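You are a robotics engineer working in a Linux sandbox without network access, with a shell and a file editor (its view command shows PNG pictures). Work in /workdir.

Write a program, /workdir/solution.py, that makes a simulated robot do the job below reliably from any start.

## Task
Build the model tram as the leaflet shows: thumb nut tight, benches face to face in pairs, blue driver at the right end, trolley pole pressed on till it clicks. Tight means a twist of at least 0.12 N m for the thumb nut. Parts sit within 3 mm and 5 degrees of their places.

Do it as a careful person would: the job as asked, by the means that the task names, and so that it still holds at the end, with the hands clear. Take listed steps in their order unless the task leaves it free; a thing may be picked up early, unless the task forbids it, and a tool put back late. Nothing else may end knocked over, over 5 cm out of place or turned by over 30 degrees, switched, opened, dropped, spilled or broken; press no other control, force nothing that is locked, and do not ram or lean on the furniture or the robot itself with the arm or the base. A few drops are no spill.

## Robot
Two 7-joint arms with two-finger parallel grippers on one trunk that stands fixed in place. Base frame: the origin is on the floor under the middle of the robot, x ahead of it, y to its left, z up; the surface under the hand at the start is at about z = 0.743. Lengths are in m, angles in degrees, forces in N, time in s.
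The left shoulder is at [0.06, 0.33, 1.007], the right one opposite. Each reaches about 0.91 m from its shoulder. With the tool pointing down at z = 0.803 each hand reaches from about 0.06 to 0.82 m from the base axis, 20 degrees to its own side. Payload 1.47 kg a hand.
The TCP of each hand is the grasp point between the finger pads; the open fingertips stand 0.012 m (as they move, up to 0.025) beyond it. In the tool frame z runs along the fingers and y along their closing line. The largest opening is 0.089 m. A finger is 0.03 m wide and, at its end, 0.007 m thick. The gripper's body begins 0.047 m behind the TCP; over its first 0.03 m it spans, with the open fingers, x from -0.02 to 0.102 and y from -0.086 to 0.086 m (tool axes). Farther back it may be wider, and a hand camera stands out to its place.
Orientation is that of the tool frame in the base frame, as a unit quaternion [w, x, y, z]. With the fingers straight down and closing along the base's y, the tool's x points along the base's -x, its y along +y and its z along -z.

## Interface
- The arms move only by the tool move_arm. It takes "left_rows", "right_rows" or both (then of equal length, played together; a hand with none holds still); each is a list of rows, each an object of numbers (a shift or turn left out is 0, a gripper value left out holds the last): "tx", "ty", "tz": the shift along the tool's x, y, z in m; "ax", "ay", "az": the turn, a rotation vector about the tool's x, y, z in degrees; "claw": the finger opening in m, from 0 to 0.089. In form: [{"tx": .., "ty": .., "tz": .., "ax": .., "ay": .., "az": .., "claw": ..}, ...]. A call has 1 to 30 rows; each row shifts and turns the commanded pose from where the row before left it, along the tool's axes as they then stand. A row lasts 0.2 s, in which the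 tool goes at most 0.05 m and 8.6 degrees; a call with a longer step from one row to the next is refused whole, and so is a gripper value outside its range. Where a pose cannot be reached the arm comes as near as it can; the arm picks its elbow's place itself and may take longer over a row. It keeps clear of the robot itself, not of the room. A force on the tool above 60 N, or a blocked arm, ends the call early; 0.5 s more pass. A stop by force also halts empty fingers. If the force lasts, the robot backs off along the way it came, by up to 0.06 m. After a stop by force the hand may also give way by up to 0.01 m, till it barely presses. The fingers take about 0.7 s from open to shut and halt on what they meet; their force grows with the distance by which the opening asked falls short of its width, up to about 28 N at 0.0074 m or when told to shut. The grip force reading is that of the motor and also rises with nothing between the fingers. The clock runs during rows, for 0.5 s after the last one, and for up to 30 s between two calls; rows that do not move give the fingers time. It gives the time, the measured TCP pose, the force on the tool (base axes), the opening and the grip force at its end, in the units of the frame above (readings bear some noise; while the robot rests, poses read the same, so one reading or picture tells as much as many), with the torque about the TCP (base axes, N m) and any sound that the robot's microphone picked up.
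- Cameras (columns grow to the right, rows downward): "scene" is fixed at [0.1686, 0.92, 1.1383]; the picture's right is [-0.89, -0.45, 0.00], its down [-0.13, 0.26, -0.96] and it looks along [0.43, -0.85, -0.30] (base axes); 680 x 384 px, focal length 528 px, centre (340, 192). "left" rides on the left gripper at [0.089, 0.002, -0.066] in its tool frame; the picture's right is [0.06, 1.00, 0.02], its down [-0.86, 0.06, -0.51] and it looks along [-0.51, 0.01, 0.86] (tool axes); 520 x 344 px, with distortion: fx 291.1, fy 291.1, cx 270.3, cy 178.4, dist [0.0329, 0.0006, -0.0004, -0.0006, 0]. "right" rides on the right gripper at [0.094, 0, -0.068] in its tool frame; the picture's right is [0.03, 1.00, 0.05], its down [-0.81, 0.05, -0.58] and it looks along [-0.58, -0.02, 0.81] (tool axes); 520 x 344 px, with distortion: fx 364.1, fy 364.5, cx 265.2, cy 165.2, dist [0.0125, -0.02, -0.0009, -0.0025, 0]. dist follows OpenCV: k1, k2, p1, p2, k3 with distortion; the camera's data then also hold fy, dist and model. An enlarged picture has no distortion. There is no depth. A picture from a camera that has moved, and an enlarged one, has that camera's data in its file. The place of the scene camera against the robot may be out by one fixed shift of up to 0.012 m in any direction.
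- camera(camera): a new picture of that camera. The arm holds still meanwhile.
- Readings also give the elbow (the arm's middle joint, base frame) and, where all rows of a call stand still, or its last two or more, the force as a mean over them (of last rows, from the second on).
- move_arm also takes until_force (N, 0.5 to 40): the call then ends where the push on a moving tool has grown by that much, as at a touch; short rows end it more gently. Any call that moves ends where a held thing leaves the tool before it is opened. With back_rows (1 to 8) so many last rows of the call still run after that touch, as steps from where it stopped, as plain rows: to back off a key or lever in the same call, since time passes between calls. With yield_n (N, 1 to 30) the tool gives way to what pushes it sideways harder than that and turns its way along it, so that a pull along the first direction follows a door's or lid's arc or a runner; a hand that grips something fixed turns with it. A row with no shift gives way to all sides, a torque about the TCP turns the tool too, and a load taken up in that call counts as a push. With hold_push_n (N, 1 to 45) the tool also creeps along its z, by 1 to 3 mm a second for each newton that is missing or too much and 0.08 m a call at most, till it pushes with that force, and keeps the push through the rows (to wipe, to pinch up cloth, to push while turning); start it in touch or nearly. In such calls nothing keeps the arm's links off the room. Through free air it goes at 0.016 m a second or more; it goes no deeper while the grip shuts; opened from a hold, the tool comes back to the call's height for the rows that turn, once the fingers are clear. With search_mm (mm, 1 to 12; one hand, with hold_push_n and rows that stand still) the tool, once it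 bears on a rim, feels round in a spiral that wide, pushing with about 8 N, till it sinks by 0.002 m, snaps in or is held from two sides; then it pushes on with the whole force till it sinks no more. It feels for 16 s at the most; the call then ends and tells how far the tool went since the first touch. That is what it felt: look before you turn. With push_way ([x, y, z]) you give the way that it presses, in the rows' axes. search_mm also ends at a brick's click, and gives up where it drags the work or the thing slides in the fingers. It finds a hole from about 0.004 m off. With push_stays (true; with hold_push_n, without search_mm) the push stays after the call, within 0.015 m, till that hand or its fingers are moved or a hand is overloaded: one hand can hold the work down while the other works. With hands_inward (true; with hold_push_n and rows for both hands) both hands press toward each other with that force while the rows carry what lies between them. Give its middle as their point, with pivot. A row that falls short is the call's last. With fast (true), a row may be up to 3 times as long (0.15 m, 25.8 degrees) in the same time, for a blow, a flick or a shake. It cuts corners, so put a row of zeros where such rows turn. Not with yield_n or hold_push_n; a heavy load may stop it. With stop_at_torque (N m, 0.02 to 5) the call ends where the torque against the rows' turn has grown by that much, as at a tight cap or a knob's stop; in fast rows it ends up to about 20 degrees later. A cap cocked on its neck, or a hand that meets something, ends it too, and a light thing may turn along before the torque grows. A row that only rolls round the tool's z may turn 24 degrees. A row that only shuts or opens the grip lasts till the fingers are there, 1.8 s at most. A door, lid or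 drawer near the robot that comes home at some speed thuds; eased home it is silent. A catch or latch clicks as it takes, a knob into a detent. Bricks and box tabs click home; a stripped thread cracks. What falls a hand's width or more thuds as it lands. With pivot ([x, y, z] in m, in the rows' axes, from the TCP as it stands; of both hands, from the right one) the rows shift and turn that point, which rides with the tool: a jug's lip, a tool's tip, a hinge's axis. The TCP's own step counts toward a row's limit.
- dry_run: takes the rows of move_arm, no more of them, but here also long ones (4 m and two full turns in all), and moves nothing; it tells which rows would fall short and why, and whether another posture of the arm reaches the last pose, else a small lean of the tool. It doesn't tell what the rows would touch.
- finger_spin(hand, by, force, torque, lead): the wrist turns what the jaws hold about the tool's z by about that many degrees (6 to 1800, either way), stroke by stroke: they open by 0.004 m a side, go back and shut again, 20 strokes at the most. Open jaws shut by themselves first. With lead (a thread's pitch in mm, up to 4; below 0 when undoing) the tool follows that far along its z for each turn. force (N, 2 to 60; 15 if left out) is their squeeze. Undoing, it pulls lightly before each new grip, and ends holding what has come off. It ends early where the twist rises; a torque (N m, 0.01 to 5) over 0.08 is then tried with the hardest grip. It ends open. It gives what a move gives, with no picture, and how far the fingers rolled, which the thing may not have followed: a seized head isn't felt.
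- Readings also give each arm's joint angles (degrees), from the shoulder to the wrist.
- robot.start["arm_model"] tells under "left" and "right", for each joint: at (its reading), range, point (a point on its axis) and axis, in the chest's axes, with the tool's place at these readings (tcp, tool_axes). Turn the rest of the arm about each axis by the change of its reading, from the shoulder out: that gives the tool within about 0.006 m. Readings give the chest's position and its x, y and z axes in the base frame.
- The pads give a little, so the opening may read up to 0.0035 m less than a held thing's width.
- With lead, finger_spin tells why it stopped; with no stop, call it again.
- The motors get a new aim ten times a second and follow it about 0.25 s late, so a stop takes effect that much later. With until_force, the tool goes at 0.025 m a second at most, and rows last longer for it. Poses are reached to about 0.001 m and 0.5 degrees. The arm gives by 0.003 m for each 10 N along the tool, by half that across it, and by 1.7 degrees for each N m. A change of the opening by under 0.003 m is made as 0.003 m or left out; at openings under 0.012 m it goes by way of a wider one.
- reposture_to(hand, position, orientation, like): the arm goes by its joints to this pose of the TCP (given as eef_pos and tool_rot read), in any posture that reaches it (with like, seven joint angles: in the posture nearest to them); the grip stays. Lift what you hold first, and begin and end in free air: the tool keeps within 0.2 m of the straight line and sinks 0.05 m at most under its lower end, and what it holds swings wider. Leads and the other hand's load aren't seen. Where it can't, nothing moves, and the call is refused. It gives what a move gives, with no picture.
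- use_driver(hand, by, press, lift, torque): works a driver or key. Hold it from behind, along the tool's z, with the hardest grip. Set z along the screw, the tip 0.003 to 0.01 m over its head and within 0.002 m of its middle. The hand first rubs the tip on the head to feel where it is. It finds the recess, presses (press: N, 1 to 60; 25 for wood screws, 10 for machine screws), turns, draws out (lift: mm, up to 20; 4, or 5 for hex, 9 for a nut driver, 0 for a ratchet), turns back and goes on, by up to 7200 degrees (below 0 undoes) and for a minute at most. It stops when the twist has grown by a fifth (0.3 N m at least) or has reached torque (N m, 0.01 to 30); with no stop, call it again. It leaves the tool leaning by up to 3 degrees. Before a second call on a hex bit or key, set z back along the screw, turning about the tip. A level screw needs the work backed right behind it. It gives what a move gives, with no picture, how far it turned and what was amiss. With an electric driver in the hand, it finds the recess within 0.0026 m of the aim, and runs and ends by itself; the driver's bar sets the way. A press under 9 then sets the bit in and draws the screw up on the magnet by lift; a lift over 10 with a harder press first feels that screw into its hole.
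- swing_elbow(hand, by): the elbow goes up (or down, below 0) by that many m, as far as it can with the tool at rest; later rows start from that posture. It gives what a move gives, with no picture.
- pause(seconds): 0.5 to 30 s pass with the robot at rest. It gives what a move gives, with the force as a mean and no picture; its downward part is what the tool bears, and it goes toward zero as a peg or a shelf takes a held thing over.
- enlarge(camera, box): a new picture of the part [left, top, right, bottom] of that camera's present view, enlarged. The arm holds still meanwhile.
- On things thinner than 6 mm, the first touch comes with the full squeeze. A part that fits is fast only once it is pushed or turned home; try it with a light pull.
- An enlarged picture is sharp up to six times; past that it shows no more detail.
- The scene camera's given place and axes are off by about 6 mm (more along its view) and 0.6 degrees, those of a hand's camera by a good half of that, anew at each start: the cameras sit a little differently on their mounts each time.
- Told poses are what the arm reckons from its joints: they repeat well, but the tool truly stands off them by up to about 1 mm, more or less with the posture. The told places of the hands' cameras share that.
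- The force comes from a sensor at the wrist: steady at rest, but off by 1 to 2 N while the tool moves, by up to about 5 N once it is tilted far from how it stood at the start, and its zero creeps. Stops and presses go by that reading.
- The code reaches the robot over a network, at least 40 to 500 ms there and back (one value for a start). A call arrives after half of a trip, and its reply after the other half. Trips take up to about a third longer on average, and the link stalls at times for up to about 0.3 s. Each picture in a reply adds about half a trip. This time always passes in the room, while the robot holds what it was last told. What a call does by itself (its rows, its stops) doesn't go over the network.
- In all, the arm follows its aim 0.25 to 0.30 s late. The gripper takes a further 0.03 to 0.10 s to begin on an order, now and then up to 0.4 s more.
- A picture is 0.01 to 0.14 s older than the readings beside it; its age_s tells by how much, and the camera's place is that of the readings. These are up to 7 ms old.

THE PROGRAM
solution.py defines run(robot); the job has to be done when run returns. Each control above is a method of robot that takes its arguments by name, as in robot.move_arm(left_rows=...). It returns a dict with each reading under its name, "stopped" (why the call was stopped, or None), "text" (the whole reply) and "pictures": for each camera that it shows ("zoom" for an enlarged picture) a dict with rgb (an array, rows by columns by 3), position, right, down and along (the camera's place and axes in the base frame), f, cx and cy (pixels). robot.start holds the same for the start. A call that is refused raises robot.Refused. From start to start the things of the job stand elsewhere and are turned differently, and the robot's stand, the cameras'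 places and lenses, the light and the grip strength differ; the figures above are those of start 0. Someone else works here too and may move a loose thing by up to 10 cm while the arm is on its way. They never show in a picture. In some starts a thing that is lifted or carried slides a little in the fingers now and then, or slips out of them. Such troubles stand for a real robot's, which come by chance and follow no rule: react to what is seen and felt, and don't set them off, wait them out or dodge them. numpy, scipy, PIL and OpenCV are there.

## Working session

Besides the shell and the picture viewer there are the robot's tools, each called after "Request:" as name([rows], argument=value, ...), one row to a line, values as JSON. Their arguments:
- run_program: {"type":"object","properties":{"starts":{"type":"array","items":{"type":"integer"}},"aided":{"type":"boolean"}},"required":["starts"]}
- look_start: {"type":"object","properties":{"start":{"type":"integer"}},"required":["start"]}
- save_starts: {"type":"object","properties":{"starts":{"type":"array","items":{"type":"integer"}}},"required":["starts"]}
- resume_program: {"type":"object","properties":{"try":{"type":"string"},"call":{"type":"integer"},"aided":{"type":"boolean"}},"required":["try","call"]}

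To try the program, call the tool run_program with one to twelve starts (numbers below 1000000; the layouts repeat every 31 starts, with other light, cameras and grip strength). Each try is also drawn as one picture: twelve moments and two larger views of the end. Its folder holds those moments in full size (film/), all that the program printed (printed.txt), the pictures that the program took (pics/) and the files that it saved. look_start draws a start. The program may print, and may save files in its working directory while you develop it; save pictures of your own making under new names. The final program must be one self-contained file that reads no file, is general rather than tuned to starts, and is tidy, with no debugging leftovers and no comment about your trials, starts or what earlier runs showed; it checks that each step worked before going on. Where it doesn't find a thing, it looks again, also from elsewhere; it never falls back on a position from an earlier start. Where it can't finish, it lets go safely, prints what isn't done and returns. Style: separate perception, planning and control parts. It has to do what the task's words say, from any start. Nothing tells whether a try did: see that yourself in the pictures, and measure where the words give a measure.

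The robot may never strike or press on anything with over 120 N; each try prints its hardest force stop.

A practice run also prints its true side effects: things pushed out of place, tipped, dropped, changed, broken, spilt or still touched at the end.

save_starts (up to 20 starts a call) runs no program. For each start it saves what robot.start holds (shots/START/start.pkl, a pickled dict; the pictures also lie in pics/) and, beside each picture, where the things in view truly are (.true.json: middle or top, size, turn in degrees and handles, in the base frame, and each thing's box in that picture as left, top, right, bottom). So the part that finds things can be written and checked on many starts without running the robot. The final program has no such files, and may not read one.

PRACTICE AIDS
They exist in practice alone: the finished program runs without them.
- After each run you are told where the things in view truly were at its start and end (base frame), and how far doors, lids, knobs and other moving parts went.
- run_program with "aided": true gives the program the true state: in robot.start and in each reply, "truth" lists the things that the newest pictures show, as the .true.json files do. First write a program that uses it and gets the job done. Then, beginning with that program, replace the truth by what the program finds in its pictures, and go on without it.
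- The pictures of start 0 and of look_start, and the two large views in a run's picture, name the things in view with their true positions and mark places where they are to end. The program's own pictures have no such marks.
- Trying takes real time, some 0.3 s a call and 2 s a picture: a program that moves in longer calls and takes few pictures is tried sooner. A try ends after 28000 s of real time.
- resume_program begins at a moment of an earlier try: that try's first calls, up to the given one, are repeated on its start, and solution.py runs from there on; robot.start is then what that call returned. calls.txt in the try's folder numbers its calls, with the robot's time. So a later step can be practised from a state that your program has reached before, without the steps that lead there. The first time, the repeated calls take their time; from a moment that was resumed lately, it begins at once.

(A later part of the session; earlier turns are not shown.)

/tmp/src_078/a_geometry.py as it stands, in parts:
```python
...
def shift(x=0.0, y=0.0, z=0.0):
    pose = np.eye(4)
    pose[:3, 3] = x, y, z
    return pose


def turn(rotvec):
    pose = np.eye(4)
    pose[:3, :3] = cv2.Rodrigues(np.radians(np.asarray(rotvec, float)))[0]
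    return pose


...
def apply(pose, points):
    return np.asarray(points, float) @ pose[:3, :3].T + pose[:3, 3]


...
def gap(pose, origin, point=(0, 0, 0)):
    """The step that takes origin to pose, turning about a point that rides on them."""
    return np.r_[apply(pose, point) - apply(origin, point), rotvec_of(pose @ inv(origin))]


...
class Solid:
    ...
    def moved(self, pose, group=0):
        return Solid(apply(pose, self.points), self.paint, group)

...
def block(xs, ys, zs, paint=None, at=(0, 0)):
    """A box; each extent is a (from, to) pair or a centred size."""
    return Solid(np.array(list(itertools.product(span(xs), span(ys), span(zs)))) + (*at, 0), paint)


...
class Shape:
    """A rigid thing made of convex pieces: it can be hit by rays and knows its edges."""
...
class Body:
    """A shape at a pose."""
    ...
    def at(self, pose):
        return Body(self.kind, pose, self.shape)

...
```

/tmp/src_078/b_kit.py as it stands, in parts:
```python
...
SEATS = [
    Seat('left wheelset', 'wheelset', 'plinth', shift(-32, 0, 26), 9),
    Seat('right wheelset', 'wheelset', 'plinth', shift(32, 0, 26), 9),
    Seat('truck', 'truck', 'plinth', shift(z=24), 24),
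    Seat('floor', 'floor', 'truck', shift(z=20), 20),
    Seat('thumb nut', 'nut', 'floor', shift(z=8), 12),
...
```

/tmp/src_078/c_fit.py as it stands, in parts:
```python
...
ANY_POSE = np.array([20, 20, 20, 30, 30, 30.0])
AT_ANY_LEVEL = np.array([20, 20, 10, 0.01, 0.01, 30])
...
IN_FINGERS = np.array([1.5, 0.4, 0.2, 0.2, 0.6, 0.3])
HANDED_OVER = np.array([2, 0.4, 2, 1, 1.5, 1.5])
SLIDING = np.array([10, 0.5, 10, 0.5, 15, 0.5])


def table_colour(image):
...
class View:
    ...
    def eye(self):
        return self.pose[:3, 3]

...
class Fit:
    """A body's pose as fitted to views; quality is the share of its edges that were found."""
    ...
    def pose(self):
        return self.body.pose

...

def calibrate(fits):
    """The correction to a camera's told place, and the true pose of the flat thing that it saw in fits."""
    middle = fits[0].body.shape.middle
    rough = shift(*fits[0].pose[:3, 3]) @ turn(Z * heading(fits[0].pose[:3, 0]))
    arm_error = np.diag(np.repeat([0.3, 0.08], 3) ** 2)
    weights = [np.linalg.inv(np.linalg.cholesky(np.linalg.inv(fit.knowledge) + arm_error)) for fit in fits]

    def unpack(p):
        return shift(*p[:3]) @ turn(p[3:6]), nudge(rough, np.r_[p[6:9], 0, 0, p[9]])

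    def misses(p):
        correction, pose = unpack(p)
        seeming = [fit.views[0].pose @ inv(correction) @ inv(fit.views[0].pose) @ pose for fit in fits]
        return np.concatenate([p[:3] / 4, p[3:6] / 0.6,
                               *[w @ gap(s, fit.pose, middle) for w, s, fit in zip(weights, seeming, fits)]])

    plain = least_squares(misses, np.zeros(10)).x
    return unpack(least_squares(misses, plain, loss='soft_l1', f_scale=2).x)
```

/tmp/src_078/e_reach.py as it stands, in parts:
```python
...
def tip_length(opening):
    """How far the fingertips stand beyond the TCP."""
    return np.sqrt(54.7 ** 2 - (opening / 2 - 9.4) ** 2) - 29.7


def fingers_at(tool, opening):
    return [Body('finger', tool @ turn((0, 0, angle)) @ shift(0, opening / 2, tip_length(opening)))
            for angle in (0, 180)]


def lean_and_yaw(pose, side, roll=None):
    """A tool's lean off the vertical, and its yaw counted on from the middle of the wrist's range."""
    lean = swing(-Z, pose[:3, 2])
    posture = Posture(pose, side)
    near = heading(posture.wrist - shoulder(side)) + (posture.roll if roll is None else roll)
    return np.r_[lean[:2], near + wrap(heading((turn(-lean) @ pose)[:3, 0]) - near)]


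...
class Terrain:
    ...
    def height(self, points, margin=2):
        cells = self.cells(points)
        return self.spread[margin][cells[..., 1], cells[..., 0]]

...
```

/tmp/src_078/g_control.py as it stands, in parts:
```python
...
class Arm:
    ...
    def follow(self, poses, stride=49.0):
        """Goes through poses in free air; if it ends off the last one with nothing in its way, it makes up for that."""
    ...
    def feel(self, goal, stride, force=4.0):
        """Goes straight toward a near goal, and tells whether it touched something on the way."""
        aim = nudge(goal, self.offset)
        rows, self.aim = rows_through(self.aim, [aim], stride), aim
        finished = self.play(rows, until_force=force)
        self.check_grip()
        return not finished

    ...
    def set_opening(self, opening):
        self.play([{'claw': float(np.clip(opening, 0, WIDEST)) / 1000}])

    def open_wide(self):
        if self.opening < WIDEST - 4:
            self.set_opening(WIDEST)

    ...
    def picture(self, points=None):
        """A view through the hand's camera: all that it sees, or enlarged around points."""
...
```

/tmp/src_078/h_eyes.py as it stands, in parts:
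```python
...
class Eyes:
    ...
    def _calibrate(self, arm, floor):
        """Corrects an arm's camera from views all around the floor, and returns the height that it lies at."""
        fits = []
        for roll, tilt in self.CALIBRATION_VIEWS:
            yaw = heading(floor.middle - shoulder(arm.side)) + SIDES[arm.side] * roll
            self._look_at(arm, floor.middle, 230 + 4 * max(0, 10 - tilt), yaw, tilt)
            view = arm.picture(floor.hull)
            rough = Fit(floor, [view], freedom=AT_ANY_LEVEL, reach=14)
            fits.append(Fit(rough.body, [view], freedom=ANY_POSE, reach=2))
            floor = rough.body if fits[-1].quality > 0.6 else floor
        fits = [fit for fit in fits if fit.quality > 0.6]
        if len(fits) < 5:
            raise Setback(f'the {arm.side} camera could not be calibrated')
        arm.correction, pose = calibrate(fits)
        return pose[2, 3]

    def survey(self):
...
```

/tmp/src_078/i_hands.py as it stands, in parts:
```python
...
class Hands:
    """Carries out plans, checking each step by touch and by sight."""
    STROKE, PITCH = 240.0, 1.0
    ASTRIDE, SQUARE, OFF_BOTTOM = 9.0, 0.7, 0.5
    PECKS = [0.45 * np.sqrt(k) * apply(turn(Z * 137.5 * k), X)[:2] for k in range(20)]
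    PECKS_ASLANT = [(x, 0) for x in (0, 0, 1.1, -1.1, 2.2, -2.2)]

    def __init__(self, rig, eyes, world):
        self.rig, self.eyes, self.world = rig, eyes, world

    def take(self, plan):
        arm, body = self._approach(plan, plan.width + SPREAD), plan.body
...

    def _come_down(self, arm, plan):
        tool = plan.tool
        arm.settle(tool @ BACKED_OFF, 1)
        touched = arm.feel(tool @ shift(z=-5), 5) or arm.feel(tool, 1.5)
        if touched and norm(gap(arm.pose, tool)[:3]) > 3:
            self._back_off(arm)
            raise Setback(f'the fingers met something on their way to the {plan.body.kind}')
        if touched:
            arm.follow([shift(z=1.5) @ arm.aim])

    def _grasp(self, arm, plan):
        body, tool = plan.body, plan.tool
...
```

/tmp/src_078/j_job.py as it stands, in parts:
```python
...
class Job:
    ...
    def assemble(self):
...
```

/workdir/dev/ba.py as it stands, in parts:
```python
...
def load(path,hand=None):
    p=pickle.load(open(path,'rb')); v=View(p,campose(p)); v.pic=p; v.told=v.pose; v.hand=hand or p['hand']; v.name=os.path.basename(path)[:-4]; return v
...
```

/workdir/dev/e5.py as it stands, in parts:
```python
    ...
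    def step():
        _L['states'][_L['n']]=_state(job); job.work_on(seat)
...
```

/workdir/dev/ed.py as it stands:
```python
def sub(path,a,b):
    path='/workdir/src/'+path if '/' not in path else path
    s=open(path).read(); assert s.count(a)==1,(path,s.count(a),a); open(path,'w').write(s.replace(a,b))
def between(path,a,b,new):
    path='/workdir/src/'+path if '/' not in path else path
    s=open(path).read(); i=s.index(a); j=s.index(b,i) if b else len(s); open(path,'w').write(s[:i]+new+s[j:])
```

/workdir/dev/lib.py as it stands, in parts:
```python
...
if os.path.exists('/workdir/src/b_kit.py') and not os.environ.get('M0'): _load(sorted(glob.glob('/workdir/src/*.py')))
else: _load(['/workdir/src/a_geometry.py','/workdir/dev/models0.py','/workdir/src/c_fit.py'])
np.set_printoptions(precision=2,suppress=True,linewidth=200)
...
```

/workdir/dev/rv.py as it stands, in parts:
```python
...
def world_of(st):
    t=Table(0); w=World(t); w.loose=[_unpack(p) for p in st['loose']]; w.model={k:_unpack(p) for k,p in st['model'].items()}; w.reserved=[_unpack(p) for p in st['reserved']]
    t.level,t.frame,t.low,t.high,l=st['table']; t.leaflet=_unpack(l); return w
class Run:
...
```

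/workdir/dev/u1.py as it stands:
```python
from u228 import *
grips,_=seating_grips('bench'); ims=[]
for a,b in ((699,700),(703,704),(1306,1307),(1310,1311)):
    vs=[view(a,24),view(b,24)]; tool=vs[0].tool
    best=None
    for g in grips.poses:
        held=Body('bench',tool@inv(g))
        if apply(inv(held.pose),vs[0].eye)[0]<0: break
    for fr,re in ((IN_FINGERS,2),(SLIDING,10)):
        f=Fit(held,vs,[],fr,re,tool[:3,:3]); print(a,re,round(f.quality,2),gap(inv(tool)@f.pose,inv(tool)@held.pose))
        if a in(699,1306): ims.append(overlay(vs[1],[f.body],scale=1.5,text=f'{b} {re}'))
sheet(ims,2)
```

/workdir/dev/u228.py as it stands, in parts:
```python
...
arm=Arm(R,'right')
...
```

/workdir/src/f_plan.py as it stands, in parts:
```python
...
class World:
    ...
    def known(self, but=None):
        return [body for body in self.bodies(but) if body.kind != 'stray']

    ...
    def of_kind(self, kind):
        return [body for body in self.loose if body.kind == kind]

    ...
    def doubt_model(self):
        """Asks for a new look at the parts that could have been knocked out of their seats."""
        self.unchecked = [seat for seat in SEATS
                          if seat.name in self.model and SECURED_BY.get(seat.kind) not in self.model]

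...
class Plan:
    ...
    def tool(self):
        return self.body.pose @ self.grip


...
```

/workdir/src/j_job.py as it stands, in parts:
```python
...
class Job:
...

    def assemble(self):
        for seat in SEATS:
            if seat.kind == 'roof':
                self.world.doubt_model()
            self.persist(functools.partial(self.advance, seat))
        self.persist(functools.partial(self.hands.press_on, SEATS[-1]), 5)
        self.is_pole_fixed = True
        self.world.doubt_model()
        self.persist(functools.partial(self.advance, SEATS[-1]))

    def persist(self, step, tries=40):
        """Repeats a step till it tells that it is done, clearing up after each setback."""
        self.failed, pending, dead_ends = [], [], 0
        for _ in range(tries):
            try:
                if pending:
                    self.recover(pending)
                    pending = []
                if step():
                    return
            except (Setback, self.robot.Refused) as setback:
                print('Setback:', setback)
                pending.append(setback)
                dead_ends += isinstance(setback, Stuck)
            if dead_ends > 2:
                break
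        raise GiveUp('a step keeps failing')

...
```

View /workdir/dev/v/a.png

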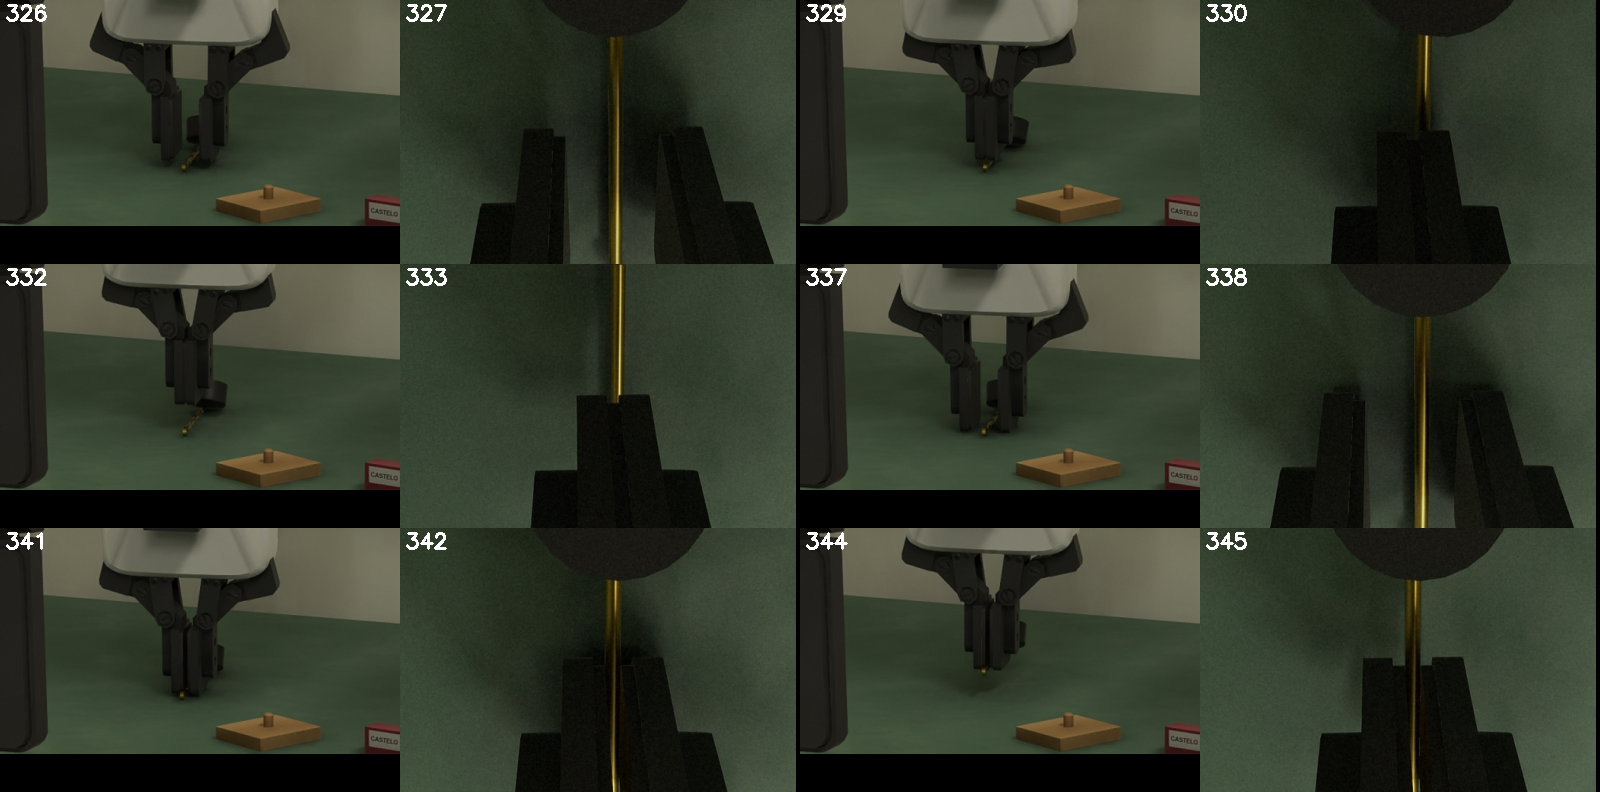

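```bash
cd /workdir/dev && grep -h "did not close on" ../runs/0[5-7]*/log.txt | awk '{print $(NF-1)}' | sort | uniq -c; for p in 045_start21:397 045_start21:481 045_start25:723 059_start149:476 059_start154:451 060_start141:583 060_start174:506 069_start207:570; do awk -F'[[ ]' -v n=${p#*:} '$2>=n && $2<=n+14 && /HEIGHT/' ../runs/${p%:*}/log.txt | head -1 | cut -c1-60; done
python3 - <<'E'
from ed import *
sub('c_fit.py','''def calibrate(fits):
    """The correction to a camera's told place, and the true pose of the flat thing that it saw in fits."""
''','''def calibrate(fits, mount, tips=()):
    """The correction to a camera's told mount, and the true pose of the flat thing that it saw in fits.

    Tips are points in the camera's frame that were seen midway between the fingers."""
''')
sub('c_fit.py','''        return np.concatenate([p[:3] / 4, p[3:6] / 0.6,
''','''        return np.concatenate([p[:3] / 4, p[3:6] / 0.6, [apply(mount @ correction, tip)[1] / 0.2 for tip in tips],
''')
sub('c_fit.py','''SLIDING = np.array([10, 0.5, 10, 0.5, 15, 0.5])
''','''SLIDING = np.array([10, 0.5, 10, 0.5, 15, 0.5])
SIDEWAYS = np.array([1, 2, 0.2, 0.01, 0.01, 0.01])
''')
sub('h_eyes.py','''        """Corrects an arm's camera from views all around the floor, and returns the height that it lies at."""''',
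'''        """Corrects an arm's camera from views of the floor and of its fingers; returns the floor's height."""''')
sub('h_eyes.py','''        arm.correction, pose = calibrate(fits)
        return pose[2, 3]
''','''        arm.correction, _ = calibrate(fits, arm.told_mount)
        arm.correction, pose = calibrate(fits, arm.told_mount, self._find_fingertips(arm))
        return pose[2, 3]

    def _find_fingertips(self, arm):
        """Where a camera sees the point midway between its fingertips, at each of a few openings."""
        tips = []
        for opening in (40, 24, 12):
            arm.set_opening(opening)
            ends = finger_ends(arm.pose, arm.opening)
            view = arm.picture(ends.hull)
            view.fingers = []
            fit = Fit(ends, [view], (), SIDEWAYS, 3, arm.pose[:3, :3])
            if fit.quality > 0.5:
                tips.append(apply(inv(view.pose) @ fit.pose, Z * tip_length(opening)))
        arm.open_wide()
        return tips
''')
sub('e_reach.py','''def lean_and_yaw(''','''def finger_ends(tool, opening):
    """Both fingers without their links, as one body."""
    return Body('finger', tool, Shape([solid.moved(finger.pose) for finger in fingers_at(np.eye(4), opening)
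                                       for solid in finger.shape.solids[:-1]]))


def lean_and_yaw(''')
sub('i_hands.py','''        if touched:
            arm.follow([shift(z=1.5) @ arm.aim])

    def _grasp''','''        if not touched and plan.width < self.THIN:
            touched = arm.feel(shift(z=-5) @ tool, 0.7, 3)
        if touched:
            arm.follow([shift(z=1.5) @ arm.aim])

    def _grasp''')
sub('i_hands.py','''    def _come_down(self, arm, plan):
''','''    def _come_down(self, arm, plan):
        """Feels its way to a grip; around a thin thing it feels on, lest the fingertips shut above it."""
''')
sub('i_hands.py',"    ASTRIDE, SQUARE, OFF_BOTTOM = 9.0, 0.7, 0.5","    ASTRIDE, SQUARE, OFF_BOTTOM, THIN = 9.0, 0.7, 0.5, 3.0")
between('j_job.py','    def assemble(self):','        self.failed, pending, dead_ends','''    def assemble(self):
        for number, seat in enumerate(SEATS):
            if seat.kind == 'roof':
                self.review(SEATS[number - 1])
            self.persist(functools.partial(self.advance, seat))
        self.persist(functools.partial(self.hands.press_on, SEATS[-1]), 5)
        self.is_pole_fixed = True
        self.review(SEATS[-1])

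    def review(self, last):
        """Looks over the parts up to some seat and mends what is amiss; after mending, it looks them over again."""
        for _ in range(3):
            self.world.doubt_model()
            if self.persist(functools.partial(self.advance, last)) == 0:
                return

    def persist(self, step, tries=40):
        """Repeats a step till it tells that it is done, clearing up after each setback; returns the repeats' count."""
''')
sub('j_job.py','''        for _ in range(tries):
''','''        for repeats in range(tries):
''')
sub('j_job.py','''                if step():
                    return
''','''                if step():
                    return repeats
''')
E
grep -n "manner" ../src/f_plan.py | cut -c1-170; grep -n "def doubt_model" -A6 ../src/f_plan.py
cat > u6.py <<'E'
from rv import *
# recalibrate logged runs with the fingers as seen at the benches; redo the in-finger fits
import json
L=pickle.load(open('/tmp/lineups.pkl','rb')); res={**pickle.load(open('/tmp/u3_0.pkl','rb')),**pickle.load(open('/tmp/u3_1.pkl','rb'))}
for name,side in sorted(res,key=lambda k:-abs(np.median([r[1][1] for r in res[k]])))[:10]:
    R=Run(name); cal=[n for n,m in R.meta.items() if m['tag']=='_calibrate' and m['side']==side]
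    if len(cal)!=6: continue
    floor=world_of(R.states[min(R.states)]).of_kind('floor'); w=[R.view(n).world for n in R.meta if R.meta[n]['tag']=='locate'][:1]; floor=w[0].of_kind('floor')[0]; fits=[]
    for n in cal:
        v=R.view(n); r=Fit(floor,[v],freedom=AT_ANY_LEVEL,reach=14); fits.append(Fit(r.body,[v],freedom=ANY_POSE,reach=2))
    fits=[f for f in fits if f.quality>.6]
    groups=[[R.view(n) for n in ns] for nm,k,ns in L if nm==name and k in('bench','box','driver','nut') and R.meta[ns[0]]['side']==side]
    v=groups[0][0]; old=v.arm['correction']; mount=inv(v.tool)@v.pose@inv(old); tips=[]; ys=[]
    for vs in groups:
        v=vs[-1]; fg=v.fingers; v.fingers=[]; f=Fit(finger_ends(v.tool,v.opening),[v],[v.held],SIDEWAYS,3,v.tool[:3,:3]); v.fingers=fg
        tips.append(apply(inv(v.pose)@f.pose,Z*tip_length(v.opening))); ys.append((inv(v.tool)@f.pose)[1,3])
    c0,p0=calibrate(fits,mount); c1,p1=calibrate(fits,mount,tips[:3])
    def spread(c): return np.std([apply(f.views[0].pose@c@inv(f.views[0].pose),f.body.middle) for f in fits],0)[:2].round(2)
    def qs():
        return np.mean([Fit(vs[0].held,vs,vs[0].world.known(),IN_FINGERS,2,vs[0].tool[:3,:3]).quality for vs in groups]).round(2)
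    q0=qs()
    for vs in groups:
        for v in vs: v.pose=v.pose@inv(old)@c1
    print(name,side,np.round(ys,1),gap(c1,c0),'level %.2f'%(p1-p0)[2,3],spread(c0),spread(c1),'q',q0,qs())
E
python3 u6.py
```

```text
      2 driver
      1 floor
      1 nut
      4 pole
      1 side
[406 641s]   HEIGHT bench 1 -0.84 F [ 0.2 -1.2 -0.2] T [ 0.0
[490 768s]   HEIGHT bench 4 -0.25 F [ 0.6 -0.9  1.7] T [ 0.0
[732 1200s]   HEIGHT bench 3 -0.20 F [-0.3  0.7  0.6] T [ 0.
[485 773s]   HEIGHT bench 3 -0.17 F [0.8 0.3 0.1] T [0.04 0.
[460 846s]   HEIGHT bench 2 0.10 F [ 0.3 -1.2 -0.3] T [ 0.07
[592 1034s]   HEIGHT bench 4 -0.87 F [-0.5  0.6  0.1] T [ 0.
[579 951s]   HEIGHT bench 4 -0.71 F [ 0.3 -1.2 -0.4] T [0.06
146:    In a 'rough' manner the body may turn in the fingers; 'pushing' or 'dragging', they stay shut behind it or on it;
156:    manner: str = 'exact'
207:def sliding_tools(skin, manner):
210:    if manner == 'pushing':
362:            plans += [Plan(costs[k], side, self.body, grips.poses[k], grips.widths[k], manner='rough')
366:    def slides(self, manner):
376:            for side, tool in itertools.product(SIDES, frame @ sliding_tools(apply(inv(frame), skin), manner)):
380:                    ways.append(Plan(cost, side, body, inv(body.pose) @ tool, 0, goal.pose, manner=manner))
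654:    return [replace(plan, manner='drawing') for plan in plans]
98:    def doubt_model(self):
99-        """Asks for a new look at the parts that could have been knocked out of their seats."""
100-        self.unchecked = [seat for seat in SEATS
101-                          if seat.name in self.model and SECURED_BY.get(seat.kind) not in self.model]
102-
103-    def assembly(self, name, whole=False, but=None):
104-        """A part joined with those that sit on it, or with the whole model; and all other bodies."""
071_start214 right [0.9 1.3 0.9 0.5] [-0.77 -0.11 -0.08 -0.03  0.08  0.45] level 0.05 [0.13 0.13] [0.13 0.17] q 0.85 0.85
059_start160 left [-0.8 -1.3 -0.9 -1.1 -0.8 -1.1 -1.2] [ 0.78 -0.03 -0.06 -0.01 -0.12 -0.17] level 0.04 [0.32 0.33] [0.36 0.41] q 0.87 0.89
064_start180 left [-0.8 -0.8 -0.9 -0.8] [ 0.86  0.01  0.03  0.   -0.13 -0.23] level -0.03 [0.12 0.18] [0.19 0.24] q 0.82 0.83
046_start107 left [-0.3 -0.8 -0.5] [ 0.56  0.    0.01  0.   -0.1  -0.02] level -0.03 [0.5  0.72] [0.49 0.73] q 0.86 0.87
060_start167 left [-0.7 -0.8 -1.5 -0.5 -0.4] [ 1.26  0.06  0.04  0.02 -0.25  0.1 ] level -0.06 [0.59 0.39] [0.66 0.51] q 0.84 0.84
046_start93 right [0.8 0.9 0.7 0.7 0.9] [-1.06  0.14  0.04  0.03  0.16  0.18] level -0.05 [0.29 0.09] [0.4 0.1] q 0.82 0.82
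045_start23 left [-0.9 -0.5 -0.4] [ 0.85  0.06  0.01  0.01 -0.1  -0.4 ] level -0.03 [0.2  0.25] [0.24 0.26] q 0.88 0.88
059_start151 left [-0.9 -0.5 -1.  -0.7 -0.7 -0.5 -0.9] [ 0.64 -0.06  0.01 -0.   -0.05 -0.42] level -0.02 [0.28 0.13] [0.29 0.16] q 0.83 0.84
045_start21 left [-0.7 -0.7 -0.5] [ 0.5   0.04  0.    0.01 -0.05 -0.3 ] level -0.00 [0.35 0.21] [0.38 0.22] q 0.81 0.84
059_start162 left [-0.6] [ 0.45 -0.12 -0.03 -0.03 -0.05 -0.24] level 0.01 [0.13 0.13] [0.17 0.14] q 0.65 0.67
```

```bash
cd /workdir/dev && python3 - <<'E'
from ed import *
sub('i_hands.py','if not touched and plan.width < self.THIN:','if not touched and 0 < plan.width < self.THIN:')
s=open('u6.py').read()
s=s.replace("[:10]:","[:40][int(sys.argv[1])::2]:")
s=s[:s.index("    def spread(c)")]+'''    longs=[R.view(ns[0]) for nm,k,ns in L if nm==name and k in('floor','roof','truck','side') and R.meta[ns[0]]['side']==side]
    def rz():
        return np.mean([gap(inv(v.tool)@Fit(v.held,[v],v.world.known(),(1.5,1.5,.2,.2,.6,1.5),3,v.tool[:3,:3]).pose,inv(v.tool)@v.held.pose)[[1,5]] for v in longs],0)
    if not longs: continue
    a=rz()
    for v in longs: v.pose=v.pose@inv(old)@c1
    print(*a,*rz())
'''
open('u7.py','w').write(s)
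E
export OMP_NUM_THREADS=1; (python3 u7.py 0 & python3 u7.py 1; wait) > /tmp/u7.txt; python3 -c "
import numpy as np
a=np.array([list(map(float,l.split())) for l in open('/tmp/u7.txt') if l[0] in '-0123456789']); print(len(a),'rms y, yaw before / after',np.sqrt((a**2).mean(0)).round(2))"
cat > u8.py <<'E'
from u228 import *
old=arm.correction; tips=[]
for n in (700,1307,727):
    v=view(n,24 if n!=727 else 12); v.fingers=[]; o=24 if n!=727 else 12
    f=Fit(finger_ends(v.tool,o),[v],(),SIDEWAYS,3,v.tool[:3,:3]); print(n,round(f.quality,2),(inv(v.tool)@f.pose)[:3,3]); tips.append(apply(inv(v.pose)@f.pose,Z*tip_length(o)))
arm.correction=np.eye(4); floor=Body('floor',shift(435,-44,736)@turn(Z*-94)); fits=[]
for n in (74,77,80,85,88,91):
    v=view(n); rough=Fit(floor,[v],freedom=AT_ANY_LEVEL,reach=14); fits.append(Fit(rough.body,[v],freedom=ANY_POSE,reach=2)); floor=rough.body
arm.correction,p=calibrate(fits,arm.told_mount,tips); print(gap(arm.correction,np.eye(4)),p[2,3])
pickle.dump((arm.correction,p[2,3]),open('/tmp/c228.pkl','wb'))
E
python3 u8.py; python3 u1.py
```

```text
30 rms y, yaw before / after [0.5  0.15 0.28 0.18]
700 0.74 [-0.36 -1.37 -0.  ]
1307 0.73 [-0.38 -1.38  0.01]
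727 0.61 [-1.67 -1.33 -0.11]
[-4.02 -0.79  1.36 -0.66  0.53 -0.46] 735.0225493606628
699 2 0.72 [ 2.01 -0.43  0.47 -0.17 -0.47 -0.22]
699 10 0.79 [ 0.41 -0.05  2.74  0.07  1.35 -0.1 ]
703 2 0.69 [ 2.19 -0.41  0.27 -0.31  0.13 -0.16]
703 10 0.58 [ 5.64 -0.05  4.3  -0.64 14.01  1.98]
1306 2 0.61 [ 0.97 -0.45  0.38 -0.15 -0.25 -0.29]
1306 10 0.66 [ 4.31 -0.93  1.2   0.62  7.28  0.46]
1310 2 0.66 [ 1.2  -0.45  0.19 -0.22  0.35 -0.13]
1310 10 0.6 [ 6.96 -1.38 -0.38  0.62  8.83  0.52]
```

```bash
cd /workdir/dev && cat > u9.py <<'E'
from rv import *
L=pickle.load(open('/tmp/lineups.pkl','rb')); R=None; out=[]
part=int(sys.argv[1]); names=sorted({n for n,_,_ in L if int(n[:3])>=59})[part::2]
for name,kind,ns in L:
    if name not in names: continue
    if not R or not R.dir.endswith(name): R=Run(name)
    vs=[R.view(n) for n in ns]; v=vs[0]; ax=v.tool[:3,:3]; others=v.world.known(); row=[]
    for extra in (0,1.2):
        for w in vs: w.fingers=fingers_at(w.tool,w.opening+extra)
        for fr,re in ((IN_FINGERS,2),(SLIDING,10)):
            f=Fit(v.held,vs,others,fr,re,ax); row.append(np.r_[f.quality,gap(inv(v.tool)@f.pose,inv(v.tool)@v.held.pose)])
    out.append((name,kind,ns[0],np.array(row)))
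pickle.dump(out,open(f'/tmp/u9_{part}.pkl','wb'))
E
export OMP_NUM_THREADS=1; (timeout 400 python3 u9.py 0 & timeout 400 python3 u9.py 1; wait) | tail -2
cat > u10.py <<'E'
import pickle,numpy as np
np.set_printoptions(precision=2,suppress=True,linewidth=200)
o=pickle.load(open('/tmp/u9_0.pkl','rb'))+pickle.load(open('/tmp/u9_1.pkl','rb'))
for k in sorted({r[1] for r in o}):
    a=np.array([r[3] for r in o if r[1]==k]); w0=a[:,1,0]>a[:,0,0]+.08; w1=a[:,3,0]>a[:,2,0]+.08; n=~w0&~w1
    print(f'{k:10}',len(a),'q',a[n][:,[0,2],0].mean(0),'min',a[n][:,[0,2],0].min(0),'lead95',np.percentile(a[n][:,[1,3],0]-a[n][:,[0,2],0],95,axis=0),'wins',w0.sum(),w1.sum(),'slide z med',np.median(a[n][:,[1,3],3],0),'diff',np.abs(a[n][:,0,1:]-a[n][:,2,1:]).max(0))
for r in o:
    a=r[3]
    if (a[1,0]>a[0,0]+.08)!=(a[3,0]>a[2,0]+.08): print(r[:3],a[:,0],a[1,[1,3,5]],a[3,[1,3,5]])
E
python3 u10.py; sed 's/view(a,24),view(b,24)/view(a,25.2),view(b,25.2)/' u1.py > u1b.py; python3 u1b.py
```

```text
bench      204 q [0.82 0.81] min [0.65 0.68] lead95 [0.05 0.06] wins 5 8 slide z med [1.43 1.47] diff [1.28 0.8  1.33 0.4  2.32 0.41]
box        100 q [0.9  0.88] min [0.84 0.82] lead95 [0.03 0.04] wins 0 1 slide z med [0.94 1.3 ] diff [0.31 0.17 0.33 0.18 0.15 0.09]
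cab        102 q [0.81 0.81] min [0.32 0.35] lead95 [0.02 0.02] wins 3 3 slide z med [0.12 0.28] diff [0.36 0.38 0.28 0.18 0.21 0.19]
driver     51 q [0.85 0.81] min [0.77 0.73] lead95 [0.04 0.04] wins 0 1 slide z med [0.68 0.9 ] diff [0.15 0.09 0.21 0.43 0.73 0.04]
floor      50 q [0.88 0.87] min [0.81 0.81] lead95 [0.04 0.04] wins 1 1 slide z med [0.35 0.37] diff [0.01 0.03 0.04 0.02 0.04 0.03]
nut        50 q [0.86 0.81] min [0.7  0.64] lead95 [0.02 0.02] wins 0 0 slide z med [0.14 0.55] diff [0.32 0.19 0.26 0.05 0.21 0.13]
passenger  51 q [0.82 0.79] min [0.7  0.68] lead95 [0.02 0.03] wins 0 0 slide z med [0.58 0.9 ] diff [0.13 0.07 0.14 0.35 0.75 0.03]
pole       21 q [0.83 0.83] min [0.71 0.71] lead95 [0.04 0.03] wins 0 0 slide z med [0.52 0.54] diff [0.08 0.02 0.06 0.05 0.15 0.05]
roof       50 q [0.84 0.84] min [0.75 0.74] lead95 [0.03 0.03] wins 3 3 slide z med [0.09 0.2 ] diff [0.03 0.12 0.11 0.09 0.09 0.1 ]
side       107 q [0.83 0.8 ] min [0.7  0.65] lead95 [0.05 0.05] wins 5 6 slide z med [-1.16 -0.57] diff [0.63 0.56 0.05 0.31 0.69 0.33]
truck      50 q [0.87 0.85] min [0.83 0.8 ] lead95 [0.03 0.02] wins 4 4 slide z med [0.18 0.24] diff [0.04 0.14 0.1  0.06 0.07 0.15]
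wheelset   100 q [0.84 0.83] min [0.78 0.77] lead95 [0.02 0.02] wins 2 2 slide z med [0.48 0.5 ] diff [0.06 0.03 0.05 0.11 0.04 0.15]
('059_start149', 'bench', 476) [0.74 0.83 0.75 0.82] [0.41 2.47 3.09] [0.4  2.49 3.11]
('060_start141', 'bench', 583) [0.68 0.78 0.68 0.72] [-1.29  2.82  2.97] [-0.98  2.38  2.51]
('060_start173', 'side', 789) [0.83 0.86 0.78 0.86] [ 0.77 -7.74 -1.54] [ 0.79 -7.9  -1.58]
('060_start175', 'bench', 441) [0.8  0.79 0.7  0.8 ] [-2.31  3.1   1.57] [-2.29  3.06  1.54]
('064_start184', 'bench', 468) [0.79 0.86 0.77 0.85] [-0.24  1.    3.89] [-0.18  0.95  3.86]
('064_start186', 'bench', 449) [0.87 0.9  0.81 0.89] [-0.94  2.09  1.98] [-1.26  2.55  2.36]
('059_start148', 'driver', 736) [0.78 0.86 0.76 0.86] [0.13 2.42 1.76] [0.06 2.51 1.85]
('060_start176', 'box', 900) [0.84 0.91 0.81 0.9 ] [-0.25  2.52 -0.18] [-0.54  2.81 -0.08]
('064_start179', 'bench', 495) [0.79 0.85 0.76 0.84] [-0.02  1.32  3.77] [0.01 1.29 3.79]
('064_start185', 'bench', 493) [0.77 0.83 0.72 0.82] [-0.69  1.56  3.65] [-0.78  1.67  3.71]
699 2 0.7 [ 1.99 -0.37  0.48 -0.27 -0.45 -0.23]
699 10 0.79 [ 0.4  -0.04  2.75  0.06  1.34 -0.11]
703 2 0.68 [ 1.28 -0.14  1.42  0.01  0.8   0.17]
703 10 0.63 [ 5.45 -0.01  4.59 -0.49 14.32  1.77]
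1306 2 0.62 [-0.98 -0.05 -0.04  0.06  0.98 -0.  ]
1306 10 0.68 [ 2.64 -0.22  3.71  0.39  9.76  0.29]
1310 2 0.66 [ 0.19 -0.14  1.38  0.02  1.    0.2 ]
1310 10 0.59 [ 4.5   0.2   3.6  -0.56 12.99  0.17]
```

```bash
cd /workdir/dev && for p in 045_start21:397 045_start25:723 059_start149:476 059_start154:451 060_start141:583 069_start207:570; do echo $p; awk -F'[[ ]' -v n=${p#*:} '$2>=n && $2<=n+12 && /HEIGHT|check_load/' ../runs/${p%:*}/log.txt | head -5 | cut -c1-100; done
cat > u11.py <<'E'
from rv import *
L=pickle.load(open('/tmp/lineups.pkl','rb')); R=None; out=[]
part=int(sys.argv[1]); names=sorted({n for n,_,_ in L if int(n[:3])>=59})[part::2]
def bench(a,b): return Shape([block(15.7, a, (0.8, 12.7), 'brown'), block((-7.8, -4.3), b, (12.7, 28.4), 'brown'), block((-4.3, 7.7), 22.9, (12.7, 14.6), 'red'), block(12, 20, (0, 0.8), 'brown')])
shapes=[bench(23.8,23.7),bench(23.6,23.4),bench(23.4,23.2)]
for name,kind,ns in L:
    if name not in names or kind!='bench': continue
    if not R or not R.dir.endswith(name): R=Run(name)
    vs=[R.view(n) for n in ns]; v=vs[0]; ax=v.tool[:3,:3]; others=v.world.known(); row=[]
    for sh in shapes:
        for fr,re in ((IN_FINGERS,2),(SLIDING,10)):
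            f=Fit(Body('bench',v.held.pose,sh),vs,others,fr,re,ax); row.append(np.r_[f.quality,gap(inv(v.tool)@f.pose,inv(v.tool)@v.held.pose)])
    out.append((name,apply(inv(v.held.pose),v.eye)[0]<0,ns[0],np.array(row),v.side))
pickle.dump(out,open(f'/tmp/u11_{part}.pkl','wb'))
E
export OMP_NUM_THREADS=1; (timeout 400 python3 u11.py 0 & timeout 400 python3 u11.py 1; wait) | tail -2
python3 - <<'E'
import pickle,numpy as np
np.set_printoptions(precision=2,suppress=True,linewidth=200)
o=pickle.load(open('/tmp/u11_0.pkl','rb'))+pickle.load(open('/tmp/u11_1.pkl','rb'))
for back in (0,1):
  for side in ('left','right'):
    a=np.array([r[3] for r in o if r[1]==back and r[4]==side]); lead=a[:,1::2,0]-a[:,::2,0]
    print('back',back,side,len(a),'q',np.median(a[:,::2,0],0),'z',np.median(a[:,1::2,3],0),'lead90',np.percentile(lead,90,axis=0),'wins',(lead>.08).sum(0))
for r in o:
    a=r[3]
    if (a[1::2,0]-a[::2,0]>.08).any(): print(r[:3],a[:,0],a[1::2,3])
E
```

```text
045_start21:397
[398 627s]     fit check_load bench q=0.65 n=524 [ 2.41 -0.89  0.3  -0.3  -0.63 -0.14]
[398 627s]     fit check_load bench q=0.74 n=527 [-1.65 -0.26  5.03 -0.03  1.91 -0.18]
[402 630s]     fit check_load bench q=0.85 n=574 [-0.57  0.09 -0.07  0.02  0.1  -0.02]
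[402 630s]     fit check_load bench q=0.85 n=570 [-0.37  0.07 -0.29 -0.03 -0.06 -0.07]
[406 641s]   HEIGHT bench 1 -0.84 F [ 0.2 -1.2 -0.2] T [ 0.03 -0.03  0.02] off [-1.31  0.14 -0.84]
045_start25:723
[724 1185s]     fit check_load bench q=0.75 n=858 [ 0.8   0.96  0.68  0.16 -1.48 -0.12]
[724 1185s]     fit check_load bench q=0.84 n=845 [-2.15  0.63  3.45 -0.02  3.53  0.06]
[728 1189s]     fit check_load bench q=0.83 n=1050 [ 0.13 -0.2  -0.4   0.02  0.01 -0.03]
[728 1189s]     fit check_load bench q=0.84 n=1042 [ 0.85 -0.17 -0.81  0.25 -3.76 -0.05]
[732 1200s]   HEIGHT bench 3 -0.20 F [-0.3  0.7  0.6] T [ 0.06  0.01 -0.04] off [ 0.87 -0.02 -0.2 ]
059_start149:476
[477 759s]     fit check_load bench q=0.74 n=980 [ 0.72 -0.08  1.32 -0.01  1.31  0.03]
[477 759s]     fit check_load bench q=0.83 n=999 [-0.35  0.03  2.49 -0.08  3.09 -0.01]
[481 763s]     fit check_load bench q=0.78 n=1037 [ 0.25 -0.45 -0.18  0.03  0.24 -0.1 ]
[481 763s]     fit check_load bench q=0.78 n=1023 [ 0.35 -0.44 -0.29  0.03  0.28 -0.08]
[485 773s]   HEIGHT bench 3 -0.17 F [0.8 0.3 0.1] T [0.04 0.07 0.02] off [-0.29  0.96 -0.17]
059_start154:451
[452 830s]     fit check_load bench q=0.62 n=932 [ 0.95  0.69  1.71  0.25 -1.06 -0.37]
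[452 830s]     fit check_load bench q=0.78 n=872 [-0.73  0.66  3.45  0.25  0.81 -0.19]
[456 834s]     fit check_load bench q=0.78 n=1027 [ 0.13  0.28 -0.14 -0.01  0.19  0.01]
[456 834s]     fit check_load bench q=0.78 n=1030 [ 0.24  0.29 -0.24  0.01  0.18  0.02]
[460 846s]   HEIGHT bench 2 0.10 F [ 0.3 -1.2 -0.3] T [ 0.07 -0.03 -0.01] off [0.47 0.05 0.1 ]
060_start141:583
[584 1018s]     fit check_load bench q=0.68 n=509 [ 0.52  0.04  0.24  0.11  0.45 -0.23]
[584 1018s]     fit check_load bench q=0.78 n=497 [-2.03  0.37  2.84 -0.01  2.97 -0.08]
[588 1023s]     fit check_load bench q=0.82 n=673 [-0.03 -0.19 -0.42  0.07 -0.34 -0.21]
[588 1023s]     fit check_load bench q=0.82 n=590 [ 0.47 -0.16 -0.95  0.04 -0.89 -0.32]
[592 1034s]   HEIGHT bench 4 -0.87 F [-0.5  0.6  0.1] T [ 0.1  -0.01  0.02] off [-0.26 -0.47 -0.87]
069_start207:570
[571 936s]     fit check_load bench q=0.63 n=872 [ 2.11  0.54  0.52  0.14 -0.32 -0.14]
[571 936s]     fit check_load bench q=0.81 n=876 [-0.84  0.21  3.84  0.14  2.16 -0.06]
[575 940s]     fit check_load bench q=0.81 n=1052 [ 0.11 -0.07  0.08 -0.   -0.27 -0.  ]
[575 940s]     fit check_load bench q=0.81 n=1050 [ 0.07 -0.07  0.12  0.01 -0.34  0.01]
[579 951s]   HEIGHT bench 4 -0.71 F [ 0.3 -1.2 -0.4] T [0.06 0.09 0.01] off [ 0.53 -0.41 -0.71]
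back 0 left 38 q [0.79 0.8  0.79] z [0.72 0.54 0.39] lead90 [0.03 0.03 0.02] wins [0 0 0]
back 0 right 32 q [0.79 0.8  0.79] z [0.93 0.69 0.37] lead90 [0.08 0.06 0.05] wins [3 2 2]
back 1 left 55 q [0.85 0.86 0.86] z [1.87 1.01 0.3 ] lead90 [0.05 0.04 0.03] wins [0 1 1]
back 1 right 79 q [0.84 0.85 0.85] z [1.75 0.85 0.17] lead90 [0.05 0.03 0.01] wins [2 1 1]
('059_start149', np.False_, 476) [0.74 0.83 0.76 0.82 0.78 0.8 ] [2.47 2.16 1.98]
('059_start154', np.False_, 451) [0.62 0.78 0.62 0.79 0.62 0.79] [3.45 3.35 3.3 ]
('060_start141', np.True_, 583) [0.68 0.78 0.73 0.77 0.73 0.74] [2.82 2.17 0.81]
('059_start165', np.True_, 489) [0.78 0.82 0.62 0.83 0.62 0.84] [1.03 0.64 0.16]
('060_start174', np.True_, 506) [0.53 0.71 0.53 0.72 0.53 0.71] [5.12 4.83 4.32]
('069_start207', np.False_, 570) [0.63 0.81 0.64 0.81 0.67 0.8 ] [3.83 3.62 3.39]
```

```bash
cd /workdir && grep -n "def bench_solids" -A 25 src/b_kit.py && diff -r /tmp/src_078 src | head -250
```

```text
58:def bench_solids():
59-    return [block(15.7, 23.8, (0.8, 12.7), 'brown'), block((-7.8, -4.3), 23.7, (12.7, 28.4), 'brown'),
60-            block((-4.3, 7.7), 22.9, (12.7, 14.6), 'red'), block(12, 20, (0, 0.8), 'brown')]
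61-
62-
63-def figure_solids(paint):
64-    return [lathe([(12, 0), (12, 22.3), (5.4, 27.3)], paint), lathe([(11.9, 35.6), (9.2, 39)], paint),
65-            lathe([(5.2, 27.3), (9, 29.9), (10.4, 32.5), (9, 35.6)], 'skin')]
66-
67-
68-def side_solids():
69-    wall = (-3, 1)
70-    return [block(132, 10, (0, 4.8), 'yellow'), block(132, wall, (4.8, 26.5), 'yellow'),
71-            block(132, wall, (48, 56), 'cream'), block(132, (-3.4, -2), (22.5, 26.3), 'stripe'),
72-            *[block(4.8, wall, (26.5, 48), 'cream', (post * 21.2, 0)) for post in range(-3, 4)]]
73-
74-
75-def cab_solids():
76-    front = (7, 11)
77-    solids = [block(22, 48, (0, 4), 'yellow'), block(front, 48, (0, 26.5), 'yellow'),
78-              block(front, 48, (48, 56), 'cream'), block((11, 11.4), 48, (22, 25.5), 'stripe'),
79-              rod(9, (11, 12.5), 'brass').moved(shift(z=15) @ ALONG_X)]
80-    for end in ENDS:
81-        wall = (0, end * 22)
82-        solids += [block(22, 4, (0, 26.5), 'yellow', wall), block(22, 4, (48, 56), 'cream', wall),
83-                   block(front, 4, (26.5, 48), 'cream', wall), block((-11, -7), 4, (26.5, 48), 'cream', wall),
diff -r /tmp/src_078/c_fit.py src/c_fit.py
31a32
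> SIDEWAYS = np.array([1, 2, 0.2, 0.01, 0.01, 0.01])
256,257c257,260
< def calibrate(fits):
<     """The correction to a camera's told place, and the true pose of the flat thing that it saw in fits."""
---
> def calibrate(fits, mount, tips=()):
>     """The correction to a camera's told mount, and the true pose of the flat thing that it saw in fits.
> 
>     Tips are points in the camera's frame that were seen midway between the fingers."""
269c272
<         return np.concatenate([p[:3] / 4, p[3:6] / 0.6,
---
>         return np.concatenate([p[:3] / 4, p[3:6] / 0.6, [apply(mount @ correction, tip)[1] / 0.2 for tip in tips],
diff -r /tmp/src_078/e_reach.py src/e_reach.py
73a74,79
> def finger_ends(tool, opening):
>     """Both fingers without their links, as one body."""
>     return Body('finger', tool, Shape([solid.moved(finger.pose) for finger in fingers_at(np.eye(4), opening)
>                                        for solid in finger.shape.solids[:-1]]))
> 
> 
diff -r /tmp/src_078/h_eyes.py src/h_eyes.py
61c61
<         """Corrects an arm's camera from views all around the floor, and returns the height that it lies at."""
---
>         """Corrects an arm's camera from views of the floor and of its fingers; returns the floor's height."""
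73c73,74
<         arm.correction, pose = calibrate(fits)
---
>         arm.correction, _ = calibrate(fits, arm.told_mount)
>         arm.correction, pose = calibrate(fits, arm.told_mount, self._find_fingertips(arm))
74a76,89
> 
>     def _find_fingertips(self, arm):
>         """Where a camera sees the point midway between its fingertips, at each of a few openings."""
>         tips = []
>         for opening in (40, 24, 12):
>             arm.set_opening(opening)
>             ends = finger_ends(arm.pose, arm.opening)
>             view = arm.picture(ends.hull)
>             view.fingers = []
>             fit = Fit(ends, [view], (), SIDEWAYS, 3, arm.pose[:3, :3])
>             if fit.quality > 0.5:
>                 tips.append(apply(inv(view.pose) @ fit.pose, Z * tip_length(opening)))
>         arm.open_wide()
>         return tips
diff -r /tmp/src_078/i_hands.py src/i_hands.py
10c10
<     ASTRIDE, SQUARE, OFF_BOTTOM = 9.0, 0.7, 0.5
---
>     ASTRIDE, SQUARE, OFF_BOTTOM, THIN = 9.0, 0.7, 0.5, 3.0
70a71
>         """Feels its way to a grip; around a thin thing it feels on, lest the fingertips shut above it."""
76a78,79
>         if not touched and 0 < plan.width < self.THIN:
>             touched = arm.feel(shift(z=-5) @ tool, 0.7, 3)
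diff -r /tmp/src_078/j_job.py src/j_job.py
24c24
<         for seat in SEATS:
---
>         for number, seat in enumerate(SEATS):
26c26
<                 self.world.doubt_model()
---
>                 self.review(SEATS[number - 1])
30,31c30,37
<         self.world.doubt_model()
<         self.persist(functools.partial(self.advance, SEATS[-1]))
---
>         self.review(SEATS[-1])
> 
>     def review(self, last):
>         """Looks over the parts up to some seat and mends what is amiss; after mending, it looks them over again."""
>         for _ in range(3):
>             self.world.doubt_model()
>             if self.persist(functools.partial(self.advance, last)) == 0:
>                 return
34c40
<         """Repeats a step till it tells that it is done, clearing up after each setback."""
---
>         """Repeats a step till it tells that it is done, clearing up after each setback; returns the repeats' count."""
36c42
<         for _ in range(tries):
---
>         for repeats in range(tries):
42c48
<                     return
---
>                     return repeats
```

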